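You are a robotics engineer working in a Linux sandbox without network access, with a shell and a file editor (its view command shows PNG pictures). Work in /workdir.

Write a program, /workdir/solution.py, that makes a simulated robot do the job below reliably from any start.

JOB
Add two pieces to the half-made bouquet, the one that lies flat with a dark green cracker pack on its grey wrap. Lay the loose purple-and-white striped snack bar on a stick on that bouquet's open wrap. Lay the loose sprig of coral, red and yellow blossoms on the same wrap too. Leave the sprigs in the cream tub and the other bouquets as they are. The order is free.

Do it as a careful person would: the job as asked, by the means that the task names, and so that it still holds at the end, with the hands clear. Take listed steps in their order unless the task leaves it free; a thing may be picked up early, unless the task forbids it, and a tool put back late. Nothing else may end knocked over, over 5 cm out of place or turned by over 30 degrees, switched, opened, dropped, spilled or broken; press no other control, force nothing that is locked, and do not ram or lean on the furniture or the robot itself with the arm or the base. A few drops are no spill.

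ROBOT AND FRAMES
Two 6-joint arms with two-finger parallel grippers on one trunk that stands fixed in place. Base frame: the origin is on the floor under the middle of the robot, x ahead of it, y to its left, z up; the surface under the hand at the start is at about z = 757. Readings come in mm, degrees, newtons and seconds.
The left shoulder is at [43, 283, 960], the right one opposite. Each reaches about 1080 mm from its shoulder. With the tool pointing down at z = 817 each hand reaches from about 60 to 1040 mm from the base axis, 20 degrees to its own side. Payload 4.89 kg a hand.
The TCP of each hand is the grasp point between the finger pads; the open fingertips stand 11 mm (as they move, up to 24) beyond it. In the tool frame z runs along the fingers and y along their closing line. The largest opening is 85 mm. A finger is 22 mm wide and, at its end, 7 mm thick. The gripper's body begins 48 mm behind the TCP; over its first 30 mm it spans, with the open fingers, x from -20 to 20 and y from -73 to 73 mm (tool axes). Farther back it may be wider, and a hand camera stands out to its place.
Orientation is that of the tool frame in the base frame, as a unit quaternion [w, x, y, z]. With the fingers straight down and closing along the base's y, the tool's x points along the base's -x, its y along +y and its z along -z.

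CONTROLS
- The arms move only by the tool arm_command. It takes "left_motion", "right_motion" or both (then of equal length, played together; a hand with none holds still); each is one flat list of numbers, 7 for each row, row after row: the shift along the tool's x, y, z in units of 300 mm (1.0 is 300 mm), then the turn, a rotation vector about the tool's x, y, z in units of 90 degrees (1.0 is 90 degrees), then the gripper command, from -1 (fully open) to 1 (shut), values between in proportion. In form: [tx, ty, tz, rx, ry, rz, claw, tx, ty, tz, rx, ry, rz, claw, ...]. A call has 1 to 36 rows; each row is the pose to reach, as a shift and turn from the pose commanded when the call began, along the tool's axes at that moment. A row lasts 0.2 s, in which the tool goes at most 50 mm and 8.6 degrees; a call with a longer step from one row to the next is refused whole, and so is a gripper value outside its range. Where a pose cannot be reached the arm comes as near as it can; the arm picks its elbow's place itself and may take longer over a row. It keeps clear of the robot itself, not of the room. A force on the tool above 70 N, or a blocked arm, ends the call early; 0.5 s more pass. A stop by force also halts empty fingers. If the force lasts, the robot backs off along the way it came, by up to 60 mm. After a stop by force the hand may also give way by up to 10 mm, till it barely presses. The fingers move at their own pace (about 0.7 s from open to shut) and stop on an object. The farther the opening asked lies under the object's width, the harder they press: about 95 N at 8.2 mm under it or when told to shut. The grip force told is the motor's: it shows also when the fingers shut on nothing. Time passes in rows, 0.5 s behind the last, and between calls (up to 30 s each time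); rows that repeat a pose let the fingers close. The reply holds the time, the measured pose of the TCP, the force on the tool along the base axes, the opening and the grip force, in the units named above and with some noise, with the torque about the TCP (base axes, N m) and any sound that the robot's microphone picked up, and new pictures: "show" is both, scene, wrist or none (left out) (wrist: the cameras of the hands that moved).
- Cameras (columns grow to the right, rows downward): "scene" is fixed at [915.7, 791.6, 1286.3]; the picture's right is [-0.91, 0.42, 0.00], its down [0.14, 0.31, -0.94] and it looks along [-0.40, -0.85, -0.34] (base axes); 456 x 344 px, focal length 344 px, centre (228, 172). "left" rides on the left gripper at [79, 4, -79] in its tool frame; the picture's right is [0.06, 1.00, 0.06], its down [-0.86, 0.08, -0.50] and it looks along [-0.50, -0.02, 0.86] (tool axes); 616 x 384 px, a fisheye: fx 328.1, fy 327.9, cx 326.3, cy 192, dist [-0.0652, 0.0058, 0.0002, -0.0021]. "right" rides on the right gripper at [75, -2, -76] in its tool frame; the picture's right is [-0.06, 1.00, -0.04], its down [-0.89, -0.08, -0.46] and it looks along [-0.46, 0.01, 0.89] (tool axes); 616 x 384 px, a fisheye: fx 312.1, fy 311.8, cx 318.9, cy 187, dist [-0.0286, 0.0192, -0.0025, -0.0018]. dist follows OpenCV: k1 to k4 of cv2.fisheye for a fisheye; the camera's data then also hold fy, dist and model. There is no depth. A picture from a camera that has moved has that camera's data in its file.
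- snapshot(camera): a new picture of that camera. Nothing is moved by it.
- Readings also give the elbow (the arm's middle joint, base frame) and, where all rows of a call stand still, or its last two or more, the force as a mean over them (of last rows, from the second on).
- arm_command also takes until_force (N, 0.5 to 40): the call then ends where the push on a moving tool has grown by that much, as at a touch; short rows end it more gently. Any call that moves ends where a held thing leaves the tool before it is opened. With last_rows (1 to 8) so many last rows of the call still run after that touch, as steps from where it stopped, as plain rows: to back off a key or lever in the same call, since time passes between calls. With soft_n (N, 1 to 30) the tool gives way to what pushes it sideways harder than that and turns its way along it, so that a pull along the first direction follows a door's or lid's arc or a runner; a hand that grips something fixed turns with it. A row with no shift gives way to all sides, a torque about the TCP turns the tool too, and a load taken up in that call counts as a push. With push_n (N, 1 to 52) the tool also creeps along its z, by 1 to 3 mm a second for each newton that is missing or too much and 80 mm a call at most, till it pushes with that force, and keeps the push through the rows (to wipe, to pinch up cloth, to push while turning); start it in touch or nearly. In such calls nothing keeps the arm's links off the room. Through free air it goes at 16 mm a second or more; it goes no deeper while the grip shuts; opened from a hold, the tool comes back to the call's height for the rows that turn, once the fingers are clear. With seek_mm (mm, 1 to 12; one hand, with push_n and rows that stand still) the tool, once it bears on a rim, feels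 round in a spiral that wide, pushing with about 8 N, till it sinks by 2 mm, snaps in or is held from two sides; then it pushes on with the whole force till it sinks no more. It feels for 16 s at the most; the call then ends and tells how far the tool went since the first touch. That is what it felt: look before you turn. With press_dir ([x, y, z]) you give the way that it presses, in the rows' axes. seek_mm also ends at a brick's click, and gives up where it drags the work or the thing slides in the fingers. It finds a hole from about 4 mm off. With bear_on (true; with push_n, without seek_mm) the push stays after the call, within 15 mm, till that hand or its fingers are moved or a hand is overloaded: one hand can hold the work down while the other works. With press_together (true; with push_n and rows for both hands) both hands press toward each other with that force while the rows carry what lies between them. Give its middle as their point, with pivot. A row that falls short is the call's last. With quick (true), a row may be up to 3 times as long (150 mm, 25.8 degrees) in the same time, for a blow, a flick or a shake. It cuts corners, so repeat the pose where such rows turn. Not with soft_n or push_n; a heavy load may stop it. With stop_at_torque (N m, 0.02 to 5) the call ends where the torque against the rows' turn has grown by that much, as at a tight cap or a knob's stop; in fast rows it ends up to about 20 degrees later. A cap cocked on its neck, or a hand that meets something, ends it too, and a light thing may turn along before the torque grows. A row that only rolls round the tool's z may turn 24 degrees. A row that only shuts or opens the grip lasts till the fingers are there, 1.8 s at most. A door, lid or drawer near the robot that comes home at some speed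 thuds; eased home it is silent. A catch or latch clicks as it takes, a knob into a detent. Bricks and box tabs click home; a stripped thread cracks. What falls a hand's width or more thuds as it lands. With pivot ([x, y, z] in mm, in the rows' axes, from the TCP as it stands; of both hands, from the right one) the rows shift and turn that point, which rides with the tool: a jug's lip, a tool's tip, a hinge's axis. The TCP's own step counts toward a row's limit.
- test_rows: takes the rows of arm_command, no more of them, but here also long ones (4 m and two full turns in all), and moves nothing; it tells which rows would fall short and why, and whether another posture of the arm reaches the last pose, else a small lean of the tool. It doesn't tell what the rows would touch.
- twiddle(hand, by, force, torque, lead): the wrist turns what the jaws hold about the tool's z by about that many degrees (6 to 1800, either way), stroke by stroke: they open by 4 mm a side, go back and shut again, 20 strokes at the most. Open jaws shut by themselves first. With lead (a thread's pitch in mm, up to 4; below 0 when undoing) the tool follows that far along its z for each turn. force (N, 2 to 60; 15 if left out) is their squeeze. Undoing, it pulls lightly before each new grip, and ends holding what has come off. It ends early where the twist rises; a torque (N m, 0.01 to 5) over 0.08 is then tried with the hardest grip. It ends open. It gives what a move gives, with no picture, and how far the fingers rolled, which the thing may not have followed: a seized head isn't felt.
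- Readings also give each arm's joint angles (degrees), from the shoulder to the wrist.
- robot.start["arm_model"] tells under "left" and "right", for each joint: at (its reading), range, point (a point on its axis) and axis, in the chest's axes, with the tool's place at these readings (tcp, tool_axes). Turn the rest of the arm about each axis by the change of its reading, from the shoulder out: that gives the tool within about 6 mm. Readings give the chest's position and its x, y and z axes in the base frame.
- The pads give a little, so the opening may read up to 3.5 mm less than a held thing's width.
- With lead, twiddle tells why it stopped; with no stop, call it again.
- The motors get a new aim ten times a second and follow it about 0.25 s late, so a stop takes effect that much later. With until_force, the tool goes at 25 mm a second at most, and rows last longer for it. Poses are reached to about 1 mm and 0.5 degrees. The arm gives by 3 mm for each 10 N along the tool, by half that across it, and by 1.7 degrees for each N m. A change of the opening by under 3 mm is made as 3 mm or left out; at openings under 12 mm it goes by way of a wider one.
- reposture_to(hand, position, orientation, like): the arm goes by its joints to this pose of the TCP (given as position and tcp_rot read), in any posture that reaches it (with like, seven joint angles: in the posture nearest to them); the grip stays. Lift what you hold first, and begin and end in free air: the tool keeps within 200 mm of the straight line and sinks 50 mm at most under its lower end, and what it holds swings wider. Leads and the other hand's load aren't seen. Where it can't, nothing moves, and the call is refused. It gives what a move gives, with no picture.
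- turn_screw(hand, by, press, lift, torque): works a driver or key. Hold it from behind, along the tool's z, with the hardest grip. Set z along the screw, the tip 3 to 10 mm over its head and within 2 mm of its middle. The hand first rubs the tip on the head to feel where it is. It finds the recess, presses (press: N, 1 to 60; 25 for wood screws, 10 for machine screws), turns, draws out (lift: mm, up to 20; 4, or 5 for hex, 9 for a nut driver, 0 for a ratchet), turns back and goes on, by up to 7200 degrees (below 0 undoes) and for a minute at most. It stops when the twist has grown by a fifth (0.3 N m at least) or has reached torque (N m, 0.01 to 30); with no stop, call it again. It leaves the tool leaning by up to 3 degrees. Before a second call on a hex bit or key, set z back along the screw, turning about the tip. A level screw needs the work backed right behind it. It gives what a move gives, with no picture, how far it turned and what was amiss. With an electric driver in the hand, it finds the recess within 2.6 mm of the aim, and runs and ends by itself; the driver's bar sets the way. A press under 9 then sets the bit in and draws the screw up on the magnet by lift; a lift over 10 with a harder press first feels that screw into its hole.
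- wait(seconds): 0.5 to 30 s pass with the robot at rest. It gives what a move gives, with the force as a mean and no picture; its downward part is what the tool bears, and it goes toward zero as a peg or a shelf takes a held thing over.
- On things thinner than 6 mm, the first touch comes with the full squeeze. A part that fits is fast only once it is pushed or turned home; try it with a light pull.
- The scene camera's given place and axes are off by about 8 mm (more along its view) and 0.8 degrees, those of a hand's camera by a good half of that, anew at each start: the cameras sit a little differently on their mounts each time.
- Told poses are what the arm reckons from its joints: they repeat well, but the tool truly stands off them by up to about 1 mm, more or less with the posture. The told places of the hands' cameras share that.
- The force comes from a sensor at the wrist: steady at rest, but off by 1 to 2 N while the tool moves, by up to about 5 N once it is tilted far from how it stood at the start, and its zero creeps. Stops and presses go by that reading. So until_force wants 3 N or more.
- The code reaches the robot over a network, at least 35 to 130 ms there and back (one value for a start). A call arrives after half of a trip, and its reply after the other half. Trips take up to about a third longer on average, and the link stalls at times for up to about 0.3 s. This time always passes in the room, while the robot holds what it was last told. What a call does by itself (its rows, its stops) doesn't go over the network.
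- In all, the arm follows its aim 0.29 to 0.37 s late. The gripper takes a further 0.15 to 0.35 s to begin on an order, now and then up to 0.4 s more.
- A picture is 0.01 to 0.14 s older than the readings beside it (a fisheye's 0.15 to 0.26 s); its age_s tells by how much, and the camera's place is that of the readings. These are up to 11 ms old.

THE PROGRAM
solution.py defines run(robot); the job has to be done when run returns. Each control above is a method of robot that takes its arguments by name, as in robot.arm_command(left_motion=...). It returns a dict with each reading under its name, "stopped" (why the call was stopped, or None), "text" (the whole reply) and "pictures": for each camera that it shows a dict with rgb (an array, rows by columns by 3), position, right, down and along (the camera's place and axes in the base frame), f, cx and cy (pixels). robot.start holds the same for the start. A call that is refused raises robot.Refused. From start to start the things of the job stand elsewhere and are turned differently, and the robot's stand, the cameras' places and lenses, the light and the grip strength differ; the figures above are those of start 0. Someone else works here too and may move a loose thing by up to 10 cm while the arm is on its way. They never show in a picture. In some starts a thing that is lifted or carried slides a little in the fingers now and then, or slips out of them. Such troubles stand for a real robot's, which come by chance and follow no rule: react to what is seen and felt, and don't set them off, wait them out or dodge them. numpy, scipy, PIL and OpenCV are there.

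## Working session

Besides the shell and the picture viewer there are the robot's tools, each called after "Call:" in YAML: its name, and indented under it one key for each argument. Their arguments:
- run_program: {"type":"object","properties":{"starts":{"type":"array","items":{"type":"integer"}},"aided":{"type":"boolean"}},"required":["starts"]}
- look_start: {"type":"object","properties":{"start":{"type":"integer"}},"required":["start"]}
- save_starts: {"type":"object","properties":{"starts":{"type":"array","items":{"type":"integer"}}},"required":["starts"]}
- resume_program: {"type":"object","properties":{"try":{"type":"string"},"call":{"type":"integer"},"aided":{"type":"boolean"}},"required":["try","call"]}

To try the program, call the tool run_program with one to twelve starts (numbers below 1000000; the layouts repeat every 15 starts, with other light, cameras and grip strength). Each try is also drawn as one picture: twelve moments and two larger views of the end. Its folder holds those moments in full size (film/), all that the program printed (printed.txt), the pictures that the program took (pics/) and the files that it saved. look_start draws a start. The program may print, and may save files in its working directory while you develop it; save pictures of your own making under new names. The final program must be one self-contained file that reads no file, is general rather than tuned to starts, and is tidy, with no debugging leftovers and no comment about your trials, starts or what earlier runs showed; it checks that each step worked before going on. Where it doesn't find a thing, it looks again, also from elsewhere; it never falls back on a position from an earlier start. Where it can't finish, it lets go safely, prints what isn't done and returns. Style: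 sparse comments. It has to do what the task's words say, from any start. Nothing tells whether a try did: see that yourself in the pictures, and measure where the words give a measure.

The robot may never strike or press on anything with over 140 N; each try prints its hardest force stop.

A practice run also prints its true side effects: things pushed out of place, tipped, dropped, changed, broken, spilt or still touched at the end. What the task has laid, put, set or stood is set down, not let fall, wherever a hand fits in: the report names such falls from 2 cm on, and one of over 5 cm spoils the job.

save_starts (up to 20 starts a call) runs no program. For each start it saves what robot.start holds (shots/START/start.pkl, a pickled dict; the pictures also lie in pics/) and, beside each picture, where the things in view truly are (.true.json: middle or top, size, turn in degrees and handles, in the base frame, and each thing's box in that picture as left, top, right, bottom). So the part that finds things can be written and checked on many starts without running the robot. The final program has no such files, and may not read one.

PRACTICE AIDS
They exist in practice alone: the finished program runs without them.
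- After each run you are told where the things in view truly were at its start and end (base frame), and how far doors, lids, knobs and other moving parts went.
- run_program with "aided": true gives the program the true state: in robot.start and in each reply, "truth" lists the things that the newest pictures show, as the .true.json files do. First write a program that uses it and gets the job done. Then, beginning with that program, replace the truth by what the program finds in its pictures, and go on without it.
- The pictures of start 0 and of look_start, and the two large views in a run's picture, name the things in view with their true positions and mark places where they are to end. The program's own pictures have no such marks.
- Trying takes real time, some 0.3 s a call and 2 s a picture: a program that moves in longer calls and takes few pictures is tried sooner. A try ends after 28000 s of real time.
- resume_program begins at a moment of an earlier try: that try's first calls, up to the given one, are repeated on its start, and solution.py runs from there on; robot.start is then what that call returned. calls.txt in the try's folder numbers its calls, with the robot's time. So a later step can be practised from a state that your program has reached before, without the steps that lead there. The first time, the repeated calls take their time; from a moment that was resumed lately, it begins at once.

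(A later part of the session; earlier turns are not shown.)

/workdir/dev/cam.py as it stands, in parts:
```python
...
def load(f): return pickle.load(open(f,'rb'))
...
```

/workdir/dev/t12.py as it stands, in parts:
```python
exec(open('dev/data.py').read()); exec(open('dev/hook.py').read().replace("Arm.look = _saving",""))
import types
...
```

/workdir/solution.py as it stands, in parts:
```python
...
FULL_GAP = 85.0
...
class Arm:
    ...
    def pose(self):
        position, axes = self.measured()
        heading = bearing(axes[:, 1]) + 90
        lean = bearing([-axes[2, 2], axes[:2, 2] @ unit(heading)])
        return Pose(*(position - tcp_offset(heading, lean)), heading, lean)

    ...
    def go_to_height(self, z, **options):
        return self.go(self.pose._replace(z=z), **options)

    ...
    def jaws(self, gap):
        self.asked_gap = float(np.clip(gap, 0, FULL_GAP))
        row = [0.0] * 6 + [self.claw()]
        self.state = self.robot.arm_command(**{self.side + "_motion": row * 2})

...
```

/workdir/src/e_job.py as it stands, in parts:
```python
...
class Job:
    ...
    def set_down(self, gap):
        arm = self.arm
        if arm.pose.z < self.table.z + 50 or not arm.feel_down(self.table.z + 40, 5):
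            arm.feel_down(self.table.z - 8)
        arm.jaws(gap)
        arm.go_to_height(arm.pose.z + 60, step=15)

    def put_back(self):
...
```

Call:
run_program:
  starts: [0,1,2,4,9,14]
  aided: true

```text
start 0: the program ran to its end; ended at 131 s after 85 calls; force stops 0; side effects: none; picture: runs/019_start0/film.png
truly, at the start (base frame, mm): coconut bar on a stick middle [325.0, 112.0, 765.0], turned 105.0 degrees; half-made bouquet middle [976.0, -145.0, 780.0], turned -32.0 degrees; coral blossom sprig middle [330.0, -275.0, 771.0], turned -107.0 degrees; orange carrying handle middle [544.0, -387.0, 830.0], turned to -0.0 degrees (shut 0.0, open 95.0); craft case lid middle [533.0, -386.0, 818.0], turned to -0.0 degrees (shut 0.0, open 112.0); orange clasp middle [476.0, -382.0, 802.0], turned to -0.0 degrees (shut 0.0, open 80.0); piece of cardboard middle [825.0, 198.0, 759.0], turned -94.0 degrees; craft case middle [531.0, -386.0, 784.0], turned -94.0 degrees; card trimming middle [615.0, -410.0, 760.0], turned 75.0 degrees; cream film offcut middle [590.0, -397.0, 758.0], its own corners [[596.0, -381.0, 757.0], [594.0, -414.0, 760.0], [585.0, -413.0, 759.0], [587.0, -380.0, 758.0]], 100% lying open; dark grey film offcut middle [639.0, -454.0, 758.0], its own corners [[626.0, -433.0, 757.0], [629.0, -476.0, 757.0], [652.0, -475.0, 759.0], [649.0, -432.0, 758.0]], 100% lying open; card trimming middle [628.0, -412.0, 760.0], turned 53.0 degrees; card trimming middle [650.0, -459.0, 760.0], turned 19.0 degrees; card trimming middle [621.0, -387.0, 760.0], turned -19.0 degrees; white blossom sprig middle [816.0, 35.0, 797.0], turned 49.0 degrees; torn carton flap middle [827.0, 284.0, 759.0], turned -87.0 degrees
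truly, at the end (base frame, mm): coconut bar on a stick middle [943.0, -122.0, 785.0], turned -71.0 degrees; half-made bouquet middle [980.0, -140.0, 780.0], turned -39.0 degrees; coral blossom sprig middle [990.0, -189.0, 783.0], turned -2.0 degrees; lobed leaf sprig middle [820.0, -50.0, 813.0], turned -2.0 degrees; jasmine sprig middle [864.0, -30.0, 819.0], turned 14.0 degrees; cream flower tub middle [821.0, 2.0, 804.0], turned -75.0 degrees; lilac blossom sprig middle [862.0, 21.0, 811.0], turned -65.0 degrees; white blossom sprig middle [816.0, 35.0, 797.0], turned 49.0 degrees; long foliage bunch middle [828.0, -27.0, 779.0], turned -75.0 degrees; short foliage bunch middle [848.0, 43.0, 774.0], turned -75.0 degrees; short skewer middle [875.0, -131.0, 759.0], turned -147.0 degrees; short skewer middle [902.0, -147.0, 759.0], turned -168.0 degrees; pink play banknote middle [796.0, -234.0, 758.0], its own corners [[710.0, -235.0, 757.0], [738.0, -297.0, 757.0], [883.0, -233.0, 757.0], [855.0, -171.0, 757.0]], 100% lying open; piece of cardboard middle [825.0, 198.0, 759.0], turned -94.0 degrees; card trimming middle [639.0, -287.0, 760.0], turned 27.0 degrees; coconut bar bouquet middle [1162.0, -149.0, 927.0], turned -90.0 degrees
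truly, parts that move: orange carrying handle turns from 0 (shut) to 95 (open) degrees: -0 at the start, -0 to -0 on the way, -0 at the end; craft case lid turns from 0 (shut) to 112 (open) degrees: -0 at the start, -0 to -0 on the way, -0 at the end; orange clasp turns from 0 (shut) to 80 (open) degrees: -0 at the start, -0 to -0 on the way, -0 at the end
bar(271 97 a-165 s0.96) rig(330 -275 a85 s0.90) z756.2 S0.98 bq(976 -146 a15 s0.70) tall2
bar(272 98 a-164 s0.94) aim(h195 l30 nat) touch8.9 touch0.9 bar(272 98 a-164 s0.74) grip 40mm 95N bq(975 -145 a14 s0.76) bring z53 bar(1001 -113 a26 s0.67) bq(975 -145 a15 s0.76) => [34 24]
rig(329 -274 a85 s0.89) aim(h265 l30 rev) touch1.3 rig(328 -273 a85 s0.87) grip 26mm 91N bq(974 -144 a13 s0.73) bring z52 bar(999 -106 a17 s0.59) rig(990 -191 a-168 s0.86) bq(969 -136 a9 s0.65) => [ 11 -58]

start 1: the program ran to its end; ended at 127 s after 85 calls; force stops 0; side effects: none; picture: runs/019_start1/film.png
truly, at the start (base frame, mm): coconut bar on a stick middle [309.0, -82.0, 667.0], turned 178.0 degrees; half-made bouquet middle [912.0, -34.0, 681.0], turned -23.0 degrees; coral blossom sprig middle [483.0, -112.0, 673.0], turned -134.0 degrees; orange carrying handle middle [510.0, -289.0, 724.0], turned to -0.0 degrees (shut 0.0, open 95.0); dark grey film offcut middle [661.0, -349.0, 661.0], its own corners [[646.0, -333.0, 661.0], [656.0, -370.0, 661.0], [676.0, -365.0, 661.0], [666.0, -328.0, 661.0]], 100% lying open; craft case lid middle [500.0, -290.0, 714.0], turned to -0.0 degrees (shut 0.0, open 112.0); card trimming middle [635.0, -314.0, 663.0], turned 84.0 degrees; card trimming middle [646.0, -313.0, 663.0], turned 61.0 degrees; cream film offcut middle [621.0, -304.0, 661.0], its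 own corners [[612.0, -292.0, 661.0], [623.0, -319.0, 661.0], [631.0, -316.0, 661.0], [620.0, -289.0, 661.0]], 100% lying open; card trimming middle [637.0, -292.0, 663.0], turned -10.0 degrees; card trimming middle [656.0, -284.0, 663.0], turned -69.0 degrees; grey film offcut middle [657.0, -289.0, 661.0], its own corners [[638.0, -269.0, 661.0], [650.0, -317.0, 661.0], [676.0, -310.0, 661.0], [665.0, -262.0, 661.0]], 100% lying open; card trimming middle [656.0, -283.0, 664.0], turned 4.0 degrees; card trimming middle [633.0, -270.0, 663.0], turned -18.0 degrees; craft case middle [498.0, -290.0, 684.0], turned -88.0 degrees; pink film offcut middle [620.0, -268.0, 661.0], its own corners [[614.0, -261.0, 661.0], [617.0, -277.0, 661.0], [627.0, -274.0, 661.0], [623.0, -259.0, 661.0]], 100% lying open
truly, at the end (base frame, mm): coconut bar on a stick middle [880.0, -18.0, 685.0], turned -65.0 degrees; half-made bouquet middle [916.0, -30.0, 681.0], turned -30.0 degrees; coral blossom sprig middle [921.0, -80.0, 684.0], turned -141.0 degrees; lobed leaf sprig middle [764.0, 28.0, 709.0], turned 9.0 degrees; jasmine sprig middle [799.0, 51.0, 715.0], turned 23.0 degrees; jasmine wafer bouquet middle [1029.0, -166.0, 793.0], turned -106.0 degrees; coconut bar bouquet middle [1074.0, -12.0, 810.0], turned -81.0 degrees; lilac blossom sprig middle [791.0, 95.0, 708.0], turned -55.0 degrees; cream flower tub middle [757.0, 73.0, 702.0], turned -66.0 degrees; long foliage bunch middle [767.0, 48.0, 679.0], turned -66.0 degrees; short skewer middle [823.0, -35.0, 662.0], turned -138.0 degrees; white blossom sprig middle [749.0, 101.0, 695.0], turned 57.0 degrees; short skewer middle [848.0, -45.0, 662.0], turned -159.0 degrees; pink play banknote middle [768.0, -135.0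, 661.0], its own corners [[693.0, -148.0, 661.0], [726.0, -198.0, 661.0], [843.0, -123.0, 661.0], [810.0, -72.0, 661.0]], 100% lying open; cream wafer bouquet middle [1104.0, -184.0, 801.0], turned -83.0 degrees; short foliage bunch middle [775.0, 112.0, 675.0], turned -66.0 degrees
truly, parts that move: orange carrying handle turns from 0 (shut) to 95 (open) degrees: -0 at the start, -0 to -0 on the way, -0 at the end; craft case lid turns from 0 (shut) to 112 (open) degrees: -0 at the start, -0 to -0 on the way, -0 at the end; orange clasp turns from 0 (shut) to 80 (open) degrees: -0 at the start, -0 to -0 on the way, -0 at the end
bar(305 -133 a-91 s1.04) rig(479 -110 a57 s0.94) z660.6 S0.86 bq(910 -34 a25 s0.77) tall2
bar(305 -130 a-91 s1.05) aim(h268 l30 nat) touch7.1 touch-0.1 bar(306 -129 a-90 s0.67) grip 35mm 73N bq(911 -34 a23 s0.78) bring z52 bar(927 -3 a36 s0.81) bq(910 -34 a25 s0.76) => [33 23]
rig(480 -110 a58 s0.94) aim(h58 l30 nat) touch-0.4 rig(480 -110 a58 s0.90) grip 28mm 57N bq(909 -34 a24 s0.74) bring z53 bar(925 1 a23 s0.77) rig(916 -77 a51 s0.91) bq(904 -28 a19 s0.66) => [ -5 -57]

start 2: the program ran to its end; ended at 157 s after 104 calls; force stops 0; side effects: none; picture: runs/019_start2/film.png
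truly, at the start (base frame, mm): coconut bar on a stick middle [468.0, 219.0, 779.0], turned -162.0 degrees; half-made bouquet middle [1024.0, -15.0, 795.0], turned -30.0 degrees; coral blossom sprig middle [343.0, -107.0, 786.0], turned -73.0 degrees; orange carrying handle middle [554.0, -257.0, 843.0], turned to -0.0 degrees (shut 0.0, open 95.0); craft case lid middle [545.0, -263.0, 831.0], turned to -0.0 degrees (shut 0.0, open 112.0); orange clasp middle [498.0, -293.0, 815.0], turned to -0.0 degrees (shut 0.0, open 80.0); craft case middle [543.0, -264.0, 798.0], turned -57.0 degrees; pink film offcut middle [656.0, -244.0, 771.0], its own corners [[649.0, -235.0, 771.0], [651.0, -253.0, 771.0], [663.0, -252.0, 771.0], [661.0, -234.0, 771.0]], 100% lying open; card trimming middle [670.0, -248.0, 774.0], turned -25.0 degrees; cream film offcut middle [655.0, -283.0, 771.0], its own corners [[649.0, -267.0, 771.0], [652.0, -301.0, 771.0], [661.0, -300.0, 771.0], [659.0, -266.0, 771.0]], 100% lying open; beige film offcut middle [653.0, -210.0, 771.0], its own corners [[645.0, -195.0, 771.0], [648.0, -226.0, 771.0], [662.0, -225.0, 771.0], [659.0, -193.0, 771.0]], 100% lying open; card trimming middle [672.0, -274.0, 774.0], turned -17.0 degrees; card trimming middle [666.0, -298.0, 774.0], turned 77.0 degrees; card trimming middle [685.0, -226.0, 774.0], turned -10.0 degrees; card trimming middle [696.0, -266.0, 775.0], turned -3.0 degrees; card trimming middle [680.0, -300.0, 774.0], turned 55.0 degrees
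truly, at the end (base frame, mm): coconut bar on a stick middle [1004.0, 31.0, 807.0], turned 124.0 degrees; half-made bouquet middle [1008.0, 1.0, 795.0], turned -26.0 degrees; coral blossom sprig middle [1036.0, -60.0, 798.0], turned -156.0 degrees; lobed leaf sprig middle [872.0, 74.0, 835.0], turned -15.0 degrees; pink play banknote middle [845.0, -112.0, 772.0], its own corners [[757.0, -116.0, 771.0], [787.0, -178.0, 771.0], [932.0, -108.0, 771.0], [902.0, -46.0, 771.0]], 100% lying open; jasmine sprig middle [906.0, 98.0, 834.0], turned 16.0 degrees; short skewer middle [921.0, -5.0, 773.0], turned -145.0 degrees; cream flower tub middle [861.0, 129.0, 819.0], turned -73.0 degrees; card trimming middle [687.0, -172.0, 774.0], turned 29.0 degrees; long foliage bunch middle [869.0, 99.0, 793.0], turned -73.0 degrees; card trimming middle [695.0, -197.0, 774.0], turned -54.0 degrees; card trimming middle [666.0, -184.0, 773.0], turned 65.0 degrees; green film offcut middle [698.0, -205.0, 772.0], its own corners [[681.0, -184.0, 773.0], [687.0, -229.0, 771.0], [715.0, -227.0, 772.0], [710.0, -180.0, 771.0]], 100% lying open; white blossom sprig middle [855.0, 162.0, 811.0], turned 50.0 degrees; lilac blossom sprig middle [902.0, 149.0, 826.0], turned -62.0 degrees; card trimming middle [685.0, -226.0, 774.0], turned -10.0 degrees
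truly, parts that move: orange carrying handle turns from 0 (shut) to 95 (open) degrees: -0 at the start, -0 to -0 on the way, -0 at the end; craft case lid turns from 0 (shut) to 112 (open) degrees: -0 at the start, -0 to -0 on the way, -0 at the end; orange clasp turns from 0 (shut) to 80 (open) degrees: -0 at the start, -0 to -0 on the way, -0 at the end
bar(484 165 a-72 s1.06) rig(340 -108 a118 s0.94) z770.7 S1.01 bq(1024 -15 a17 s0.82) tall2
bar(485 164 a-71 s1.04) aim(h108 l30 rev) touch0.7 touch0.7 barN grip[t57 [485 164 770 107  30] ] 60mm 0N => -
bar(500 258 a-62 s1.00) bar(500 258 a-63 s1.04) aim(h116 l30 rev) touch10.2 touch1.0 bar(503 259 a-62 s0.95) grip 40mm 44N bq(1022 -15 a16 s0.77) bring z52 bar(970 -11 a-147 s0.78) bq(1024 -15 a17 s0.77) => [-49  19]
rig(340 -109 a118 s0.92) aim(h118 l36 nat) touch0.7 rig(340 -109 a118 s0.85) grip 25mm 42N bq(1025 -15 a15 s0.75) bring z52 bar(956 0 a-145 s0.84) rig(1033 -57 a36 s0.88) bq(1011 -2 a20 s0.68) => [  0 -58]

start 4: the program ran to its end; ended at 155 s after 105 calls; force stops 0; side effects: none; picture: runs/019_start4/film.png
truly, at the start (base frame, mm): coconut bar on a stick middle [357.0, 245.0, 684.0], turned 92.0 degrees; half-made bouquet middle [890.0, 10.0, 697.0], turned -26.0 degrees; coral blossom sprig middle [436.0, 32.0, 690.0], turned -109.0 degrees; sealed wafer carton middle [750.0, 447.0, 744.0], turned -101.0 degrees; bamboo skewer middle [708.0, -261.0, 678.0], turned -121.0 degrees; piece of cardboard middle [733.0, 304.0, 678.0], turned -88.0 degrees; torn carton flap middle [694.0, 378.0, 678.0], turned -88.0 degrees; card trimming middle [631.0, -302.0, 679.0], turned 26.0 degrees; card trimming middle [618.0, -232.0, 680.0], turned 1.0 degrees; dark grey film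 offcut middle [617.0, -306.0, 683.0], its own corners [[601.0, -304.0, 691.0], [612.0, -318.0, 682.0], [632.0, -314.0, 679.0], [618.0, -311.0, 695.0]], 64% lying open; card trimming middle [618.0, -233.0, 680.0], turned -72.0 degrees; grey film offcut middle [618.0, -238.0, 677.0], its own corners [[600.0, -216.0, 677.0], [609.0, -265.0, 679.0], [636.0, -261.0, 677.0], [627.0, -211.0, 677.0]], 100% lying open; card trimming middle [606.0, -262.0, 679.0], turned 60.0 degrees; card trimming middle [598.0, -240.0, 679.0], turned -13.0 degrees; card trimming middle [594.0, -262.0, 679.0], turned 81.0 degrees; card trimming middle [606.0, -198.0, 679.0], turned -3.0 degrees
truly, at the end (base frame, mm): coconut bar on a stick middle [862.0, 20.0, 702.0], turned -66.0 degrees; half-made bouquet middle [893.0, 15.0, 697.0], turned -33.0 degrees; coral blossom sprig middle [902.0, -31.0, 701.0], turned -155.0 degrees; jasmine wafer bouquet middle [1003.0, -130.0, 812.0], turned -109.0 degrees; lobed leaf sprig middle [750.0, 78.0, 734.0], turned -11.0 degrees; coconut bar bouquet middle [1056.0, 25.0, 829.0], turned -84.0 degrees; jasmine sprig middle [778.0, 102.0, 732.0], turned 21.0 degrees; cream wafer bouquet middle [1078.0, -152.0, 820.0], turned -85.0 degrees; pink play banknote middle [739.0, -87.0, 677.0], its own corners [[662.0, -96.0, 677.0], [693.0, -149.0, 677.0], [815.0, -77.0, 677.0], [785.0, -25.0, 677.0]], 100% lying open; short skewer middle [825.0, 0.0, 678.0], turned -161.0 degrees; short skewer middle [799.0, 13.0, 678.0], turned -141.0 degrees; clear tape roll middle [883.0, -159.0, 682.0], turned -63.0 degrees; spare owl topper middle [908.0, -93.0, 677.0], turned 14.0 degrees; tall cracker bouquet middle [1042.0, -283.0, 816.0], turned -102.0 degrees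; lilac blossom sprig middle [772.0, 147.0, 725.0], turned -58.0 degrees; cream flower tub middle [737.0, 126.0, 719.0], turned -69.0 degrees
truly, parts that move: orange carrying handle turns from 0 (shut) to 95 (open) degrees: -0 at the start, -0 to -0 on the way, -0 at the end; craft case lid turns from 0 (shut) to 112 (open) degrees: -0 at the start, -0 to -0 on the way, -0 at the end; orange clasp turns from 0 (shut) to 80 (open) degrees: -0 at the start, -0 to -0 on the way, -0 at the end
bar(307 242 a-177 s1.03) rig(440 32 a83 s0.92) z677.8 S0.89 bq(889 10 a21 s0.82) tall2
bar(308 242 a-177 s1.00) aim(h182 l30 nat) touch6.4 touch-0.6 bar(308 243 a-177 s0.75) grip[t62 [308 243 701 182  29]  the held thing left the tool;] 24mm 0N => [-508  486]
bar(308 242 a-177 s1.02) aim(h182 l30 nat) touch6.6 touch-0.4 bar(308 243 a-178 s0.75) grip 36mm 28N bq(888 10 a21 s0.78) bring z53 bar(907 39 a32 s0.75) bq(888 10 a22 s0.75) => [32 22]
rig(439 32 a83 s0.94) aim(h83 l30 nat) touch-0.5 rig(438 32 a83 s0.91) grip 23mm 28N bq(887 10 a20 s0.77) bring z52 bar(907 42 a24 s0.66) rig(898 -27 a37 s0.89) bq(883 17 a16 s0.65) => [  2 -52]

start 9: the program ran to its end; ended at 142 s after 105 calls; force stops 0; side effects: none; picture: runs/019_start9/film.png
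truly, at the start (base frame, mm): coconut bar on a stick middle [515.0, 134.0, 778.0], turned -158.0 degrees; half-made bouquet middle [1050.0, 67.0, 793.0], turned -22.0 degrees; coral blossom sprig middle [400.0, -62.0, 784.0], turned 159.0 degrees; orange carrying handle middle [610.0, -214.0, 842.0], turned to -0.0 degrees (shut 0.0, open 95.0); craft case lid middle [600.0, -211.0, 830.0], turned to -0.0 degrees (shut 0.0, open 112.0); orange clasp middle [545.0, -195.0, 814.0], turned to -0.0 degrees (shut 0.0, open 80.0); craft case middle [598.0, -210.0, 796.0], turned -106.0 degrees; torn carton flap middle [772.0, 472.0, 771.0], turned -87.0 degrees; cream film offcut middle [724.0, -251.0, 770.0], its own corners [[715.0, -235.0, 770.0], [723.0, -269.0, 770.0], [732.0, -267.0, 770.0], [724.0, -233.0, 770.0]], 100% lying open; pink film offcut middle [719.0, -211.0, 770.0], its own corners [[711.0, -204.0, 770.0], [716.0, -221.0, 770.0], [727.0, -219.0, 770.0], [723.0, -201.0, 770.0]], 100% lying open; card trimming middle [737.0, -264.0, 772.0], turned 85.0 degrees; beige film offcut middle [712.0, -178.0, 770.0], its own corners [[701.0, -165.0, 770.0], [709.0, -195.0, 770.0], [722.0, -192.0, 770.0], [715.0, -161.0, 770.0]], 100% lying open; card trimming middle [739.0, -239.0, 772.0], turned -9.0 degrees; card trimming middle [734.0, -214.0, 772.0], turned -16.0 degrees; piece of cardboard middle [850.0, 388.0, 771.0], turned -84.0 degrees; card trimming middle [750.0, -263.0, 772.0], turned 63.0 degrees
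truly, at the end (base frame, mm): coconut bar on a stick middle [1041.0, 99.0, 805.0], turned 128.0 degrees; half-made bouquet middle [1049.0, 68.0, 794.0], turned -21.0 degrees; coral blossom sprig middle [1030.0, 32.0, 805.0], turned 31.0 degrees; card trimming middle [739.0, -136.0, 772.0], turned 37.0 degrees; pink play banknote middle [887.0, -54.0, 770.0], its own corners [[801.0, -71.0, 770.0], [840.0, -128.0, 770.0], [973.0, -37.0, 770.0], [934.0, 20.0, 770.0]], 100% lying open; card trimming middle [751.0, -160.0, 772.0], turned -45.0 degrees; card trimming middle [721.0, -151.0, 772.0], turned 73.0 degrees; green film offcut middle [754.0, -167.0, 770.0], its own corners [[733.0, -150.0, 771.0], [748.0, -193.0, 770.0], [775.0, -185.0, 771.0], [760.0, -140.0, 770.0]], 100% lying open; card trimming middle [739.0, -176.0, 772.0], turned -14.0 degrees; lobed leaf sprig middle [879.0, 134.0, 827.0], turned 9.0 degrees; card trimming middle [745.0, -191.0, 773.0], turned 1.0 degrees; beige film offcut middle [712.0, -178.0, 770.0], its own corners [[701.0, -165.0, 770.0], [709.0, -195.0, 770.0], [722.0, -192.0, 770.0], [715.0, -161.0, 770.0]], 100% lying open; orange carrying handle middle [610.0, -214.0, 842.0], turned to -0.0 degrees (shut 0.0, open 95.0); card trimming middle [734.0, -214.0, 772.0], turned -16.0 degrees; card trimming middle [761.0, -228.0, 774.0], turned 5.0 degrees; pink film offcut middle [719.0, -211.0, 770.0], its own corners [[711.0, -204.0, 770.0], [716.0, -221.0, 770.0], [727.0, -219.0, 770.0], [723.0, -201.0, 770.0]], 100% lying open
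truly, parts that move: orange carrying handle turns from 0 (shut) to 95 (open) degrees: -0 at the start, -0 to -0 on the way, -0 at the end; craft case lid turns from 0 (shut) to 112 (open) degrees: -0 at the start, -0 to -0 on the way, -0 at the end; orange clasp turns from 0 (shut) to 80 (open) degrees: -0 at the start, -0 to -0 on the way, -0 at the end
bar(535 83 a-68 s1.02) rig(399 -65 a-8 s0.93) z769.4 S1.02 bq(1053 68 a25 s0.80) tall2
bar(534 82 a-68 s1.03) aim(h111 l42 rev) touch9.2 touch0.7 bar(535 82 a-67 s0.93) grip 40mm 58N bq(1051 69 a24 s0.79) bring z51 bar(998 65 a-141 s0.85) bq(1052 68 a26 s0.76) => [-48  20]
rig(400 -64 a-9 s0.91) aim(h170 l42 rev) touch0.9 rig(400 -63 a-9 s0.87) grip[t97 [408 -65 795 170  42] ] 26mm 1N => [-628  173]
rig(441 -65 a-20 s0.90) rig(441 -66 a-21 s0.91) aim(h158 l42 rev) touch0.8 rig(442 -65 a-20 s0.87) grip 27mm 64N bq(1053 71 a23 s0.76) bring z52 bar(995 67 a-140 s0.81) rig(1035 27 a-138 s0.85) bq(1054 67 a28 s0.74) => [-34 -25]

start 14: the program ran to its end; ended at 129 s after 89 calls; force stops 0; side effects: none; picture: runs/019_start14/film.png
truly, at the start (base frame, mm): coconut bar on a stick middle [302.0, 240.0, 679.0], turned -96.0 degrees; half-made bouquet middle [847.0, -138.0, 692.0], turned -33.0 degrees; coral blossom sprig middle [316.0, -260.0, 684.0], turned -33.0 degrees; sealed wafer carton middle [794.0, 348.0, 737.0], turned -118.0 degrees; torn carton flap middle [678.0, 246.0, 673.0], turned -79.0 degrees; piece of cardboard middle [730.0, 173.0, 673.0], turned -95.0 degrees; orange carrying handle middle [432.0, -387.0, 734.0], turned to -0.0 degrees (shut 0.0, open 95.0); craft case lid middle [423.0, -385.0, 724.0], turned to -0.0 degrees (shut 0.0, open 112.0); white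 blossom sprig middle [707.0, 25.0, 707.0], turned 47.0 degrees; card trimming middle [547.0, -343.0, 675.0], turned -6.0 degrees; card trimming middle [547.0, -344.0, 675.0], turned -79.0 degrees; card trimming middle [540.0, -308.0, 674.0], turned -10.0 degrees; grey film offcut middle [547.0, -349.0, 672.0], its own corners [[531.0, -326.0, 672.0], [535.0, -375.0, 672.0], [562.0, -373.0, 673.0], [558.0, -323.0, 672.0]], 100% lying open; card trimming middle [550.0, -282.0, 674.0], turned -56.0 degrees; card trimming middle [526.0, -326.0, 674.0], turned -28.0 degrees; card trimming middle [537.0, -294.0, 674.0], turned -26.0 degrees
truly, at the end (base frame, mm): coconut bar on a stick middle [840.0, -102.0, 703.0], turned 120.0 degrees; half-made bouquet middle [838.0, -128.0, 693.0], turned -29.0 degrees; coral blossom sprig middle [856.0, -176.0, 699.0], turned -165.0 degrees; jasmine sprig middle [748.0, -33.0, 728.0], turned 12.0 degrees; lobed leaf sprig middle [715.0, -48.0, 721.0], turned 4.0 degrees; lilac blossom sprig middle [748.0, 12.0, 720.0], turned -66.0 degrees; coconut bar bouquet middle [1013.0, -145.0, 824.0], turned -91.0 degrees; cream flower tub middle [711.0, -4.0, 714.0], turned -76.0 degrees; white blossom sprig middle [707.0, 25.0, 707.0], turned 47.0 degrees; long foliage bunch middle [716.0, -30.0, 691.0], turned -76.0 degrees; jasmine wafer bouquet middle [941.0, -292.0, 807.0], turned -116.0 degrees; short foliage bunch middle [735.0, 32.0, 687.0], turned -76.0 degrees; short skewer middle [757.0, -124.0, 673.0], turned -148.0 degrees; short skewer middle [780.0, -143.0, 673.0], turned -165.0 degrees; fanned money bouquet middle [1089.0, -149.0, 866.0], turned -95.0 degrees; small money bouquet middle [1094.0, 33.0, 821.0], turned -103.0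 degrees
truly, parts that move: orange carrying handle turns from 0 (shut) to 95 (open) degrees: -0 at the start, -0 to -0 on the way, -0 at the end; craft case lid turns from 0 (shut) to 112 (open) degrees: -0 at the start, -0 to -0 on the way, -0 at the end; orange clasp turns from 0 (shut) to 80 (open) degrees: -0 at the start, -0 to -0 on the way, -0 at the end
bar(351 235 a-5 s0.96) rig(315 -255 a158 s0.91) z672.7 S0.87 bq(845 -137 a12 s0.77) tall2
bar(352 235 a-6 s0.97) aim(h173 l30 rev) touch8.0 touch-0.0 bar(353 236 a-5 s0.84) grip 35mm 46N bq(845 -138 a14 s0.76) bring z53 bar(802 -133 a-155 s0.69) bq(847 -139 a15 s0.78) => [-47  19]
rig(316 -256 a159 s0.94) aim(h159 l30 nat) touch-0.2 rig(316 -256 a159 s0.89) grip 23mm 58N bq(846 -139 a13 s0.77) bring z52 bar(796 -127 a-149 s0.68) rig(854 -172 a26 s0.88) bq(841 -131 a19 s0.69) => [ -1 -49]
```

View /workdir/runs/019_start2/film.png

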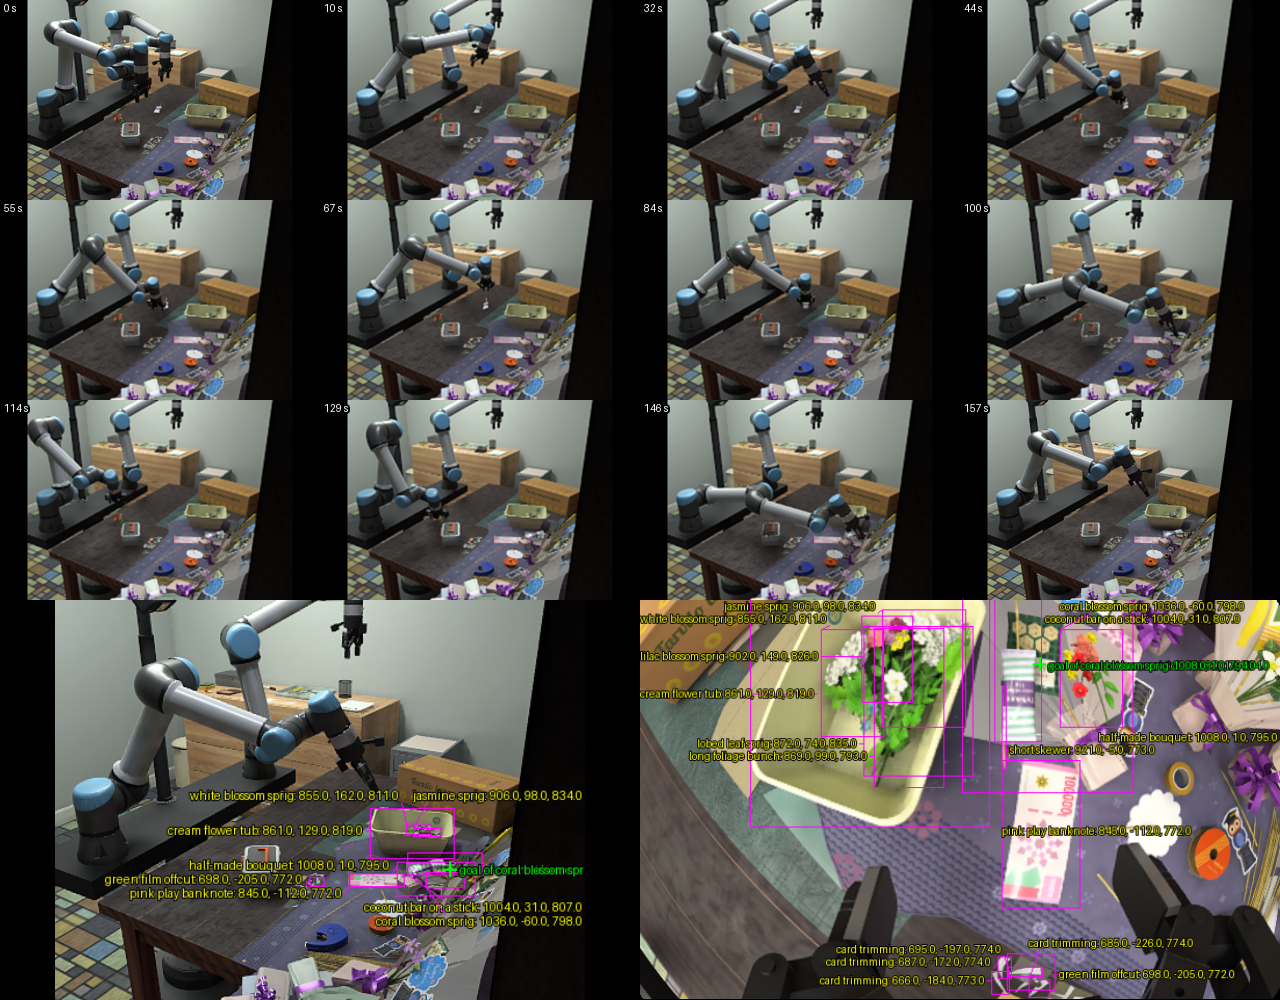

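```bash
cd /workdir && ls runs/019_start2 runs/019_start2/film && cat dev/mos.py && python3 dev/mos.py 2 $(for s in 0 1 2 4 9 14; do ls runs/019_start$s/v*_inspect.pkl | tail -1; done)
```

```text
runs/019_start2:
calls.txt
film
film.png
pics
printed.txt
solution.py
v01_survey.pkl
v02_survey.pkl
v03_survey.pkl
v04_survey.pkl
v05_survey.pkl
v06_aim.pkl
v07_grip.pkl
v08_search.pkl
v09_aim.pkl
v10_grip.pkl
v11_bring.pkl
v12_inspect.pkl
v13_aim.pkl
v14_grip.pkl
v15_bring.pkl
v16_inspect.pkl

runs/019_start2/film:
00_0s.png
01_10s.png
02_32s.png
03_44s.png
04_55s.png
05_67s.png
06_84s.png
07_100s.png
08_114s.png
09_129s.png
10_146s.png
11_157s.png
import sys,cv2,numpy as np,pickle
def mosaic(ims,cols):
    h=max(i.shape[0] for i in ims);w=max(i.shape[1] for i in ims)
    ims=[np.pad(i,((0,h-i.shape[0]),(0,w-i.shape[1]),(0,0))) for i in ims]
    while len(ims)%cols: ims.append(ims[0]*0)
    return np.vstack([np.hstack(ims[i:i+cols]) for i in range(0,len(ims),cols)])
if __name__=='__main__':
    ims=[]
    for f in sys.argv[2:]:
        im=cv2.imread(f) if f.endswith('png') else pickle.load(open(f,'rb'))['pic']['rgb'][...,::-1].copy()
        cv2.putText(im,f[-34:],(4,14),0,0.45,(0,255,255),1); ims.append(im)
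    cv2.imwrite('t.png',mosaic(ims,int(sys.argv[1])))
```

View /workdir/t.png

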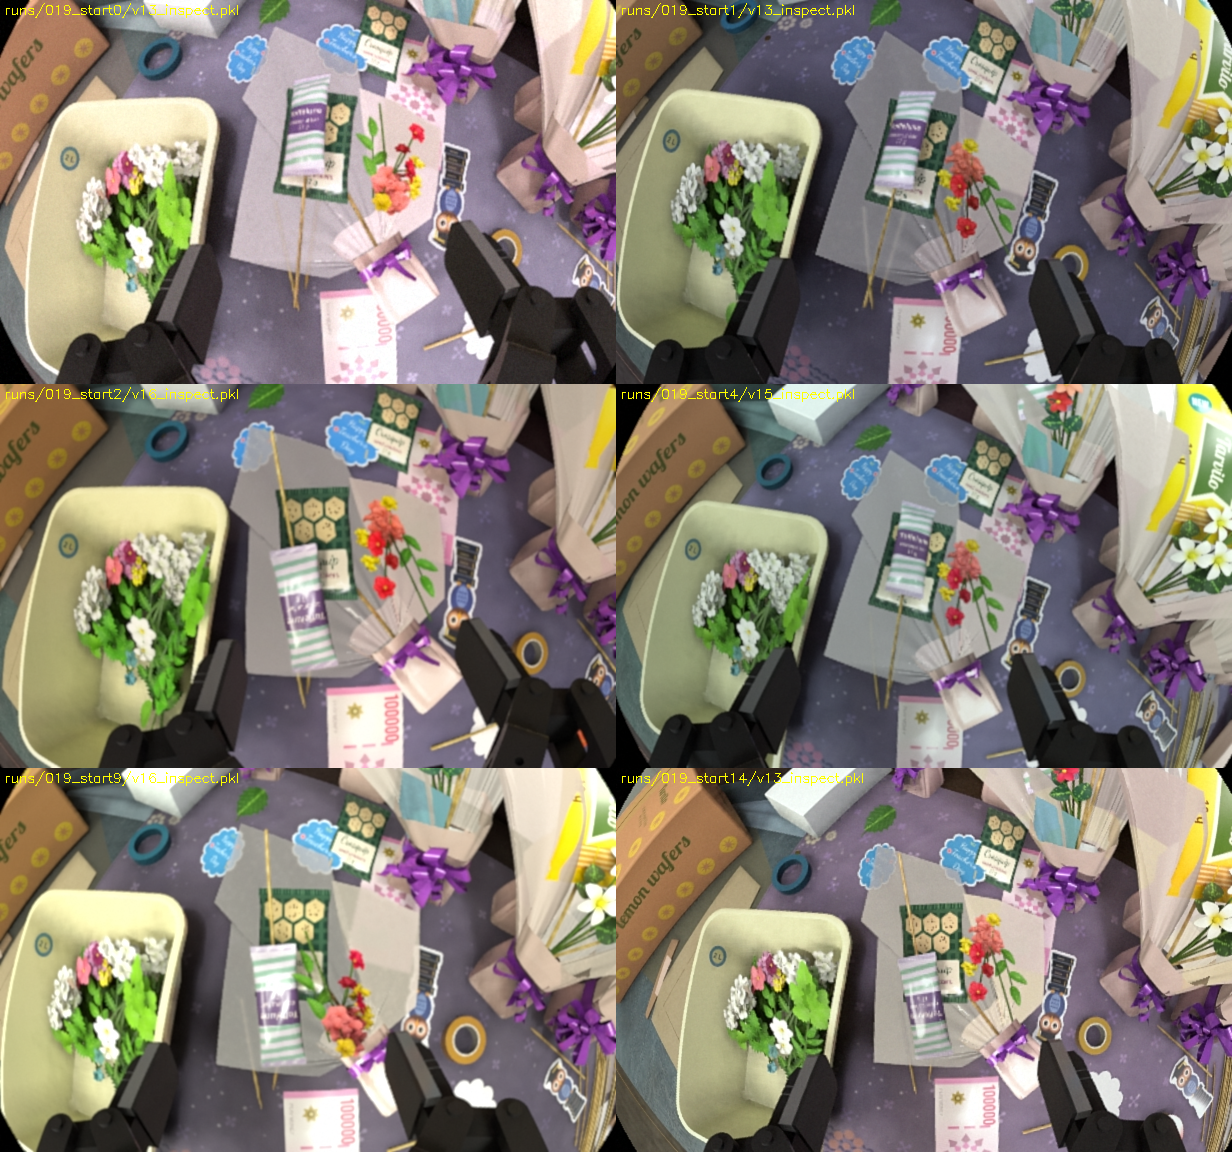

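```bash
cd /workdir && tail -14 runs/019_start2/calls.txt | cut -c1-260; ls runs/019_start2/pics | tail -5; python3 - <<'E'
import pickle,glob
d=pickle.load(open('runs/019_start2/v16_inspect.pkl','rb'))
for k in ('half-made bouquet','coral blossom sprig','coconut bar on a stick'): print(d['truth'][k])
E
python3 dev/mos.py 2 runs/019_start2/v15_bring.pkl runs/019_start0/v12_bring.pkl runs/019_start2/v14_grip.pkl runs/019_start2/v11_bring.pkl
```

```text
91 138.9 s snapshot
92 139.4 s test_rows
93 140.8 s arm_command
94 142.2 s arm_command
95 145.5 s arm_command
96 147.7 s arm_command
97 149.5 s arm_command
98 151.2 s arm_command
99 151.3 s test_rows
100 153.0 s arm_command
101 154.1 s wait
102 154.2 s snapshot
103 155.3 s test_rows
104 156.9 s arm_command
104_right.png
111_right.json
111_right.png
124_right.json
124_right.png
{'name': 'half-made bouquet', 'centre': [1008.0, 1.0, 795.0], 'size': [249.0, 47.0, 344.0], 'yaw': -26.0, 'tilt': 93, 'foot_top_z': [770.0, 820.0]}
{'name': 'coral blossom sprig', 'centre': [1036.0, -60.0, 798.0], 'size': [115.0, 76.0, 30.0], 'yaw': -156.0, 'tilt': 11, 'foot_top_z': [774.0, 822.0]}
{'name': 'coconut bar on a stick', 'centre': [1004.0, 31.0, 807.0], 'size': [40.0, 223.0, 16.0], 'yaw': 124.0, 'tilt': 15, 'foot_top_z': [771.0, 842.0]}
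```

View /workdir/t.png

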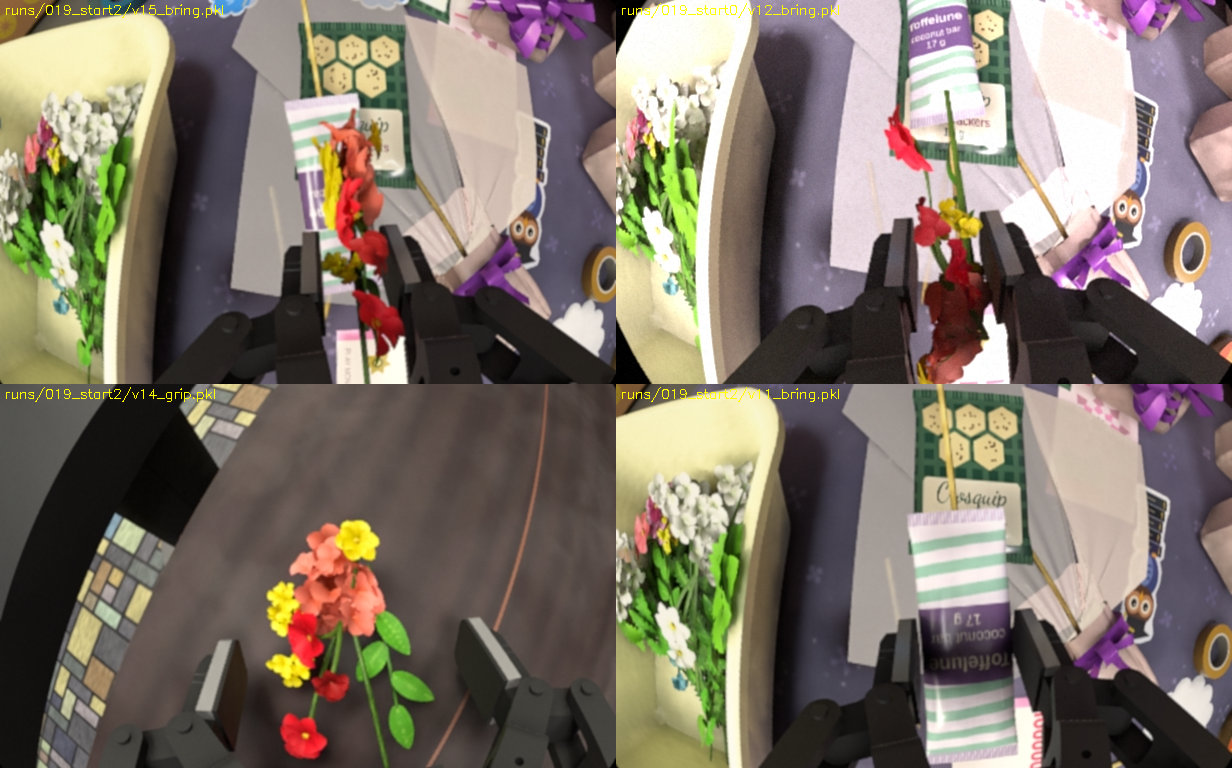

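```bash
cd /workdir && python3 - <<'E'
p='src/e_job.py'; s=open(p).read()
s=s.replace('''        arm.jaws(gap)
        arm.go_to_height(arm.pose.z + 60, step=15)
''','''        for wider in (10, 20, FULL_GAP):  # rising between, so as not to drag the wrap along
            arm.jaws(min(arm.gap + wider, gap))
            arm.go_to_height(arm.pose.z + 7, step=4)
        arm.go_to_height(arm.pose.z + 40, step=15)
''')
open(p,'w').write(s)
p='dev/hook.py'; s=open(p).read()
s+='''
_feel = Arm.feel_down
def _feeling(self, *a, **k):
    r = _feel(self, *a, **k); f = _sys._getframe(1)
    if f.f_code.co_name == 'set_down': print('down%s%.0f' % (str(r)[0], self.pose.z - f.f_locals['self'].table.z), end=' ')
    return r
Arm.feel_down = _feeling
'''
open(p,'w').write(s)
E
cat src/*.py dev/hook.py > solution.py && python3 -c "import solution"
```

```text
(no output)
```

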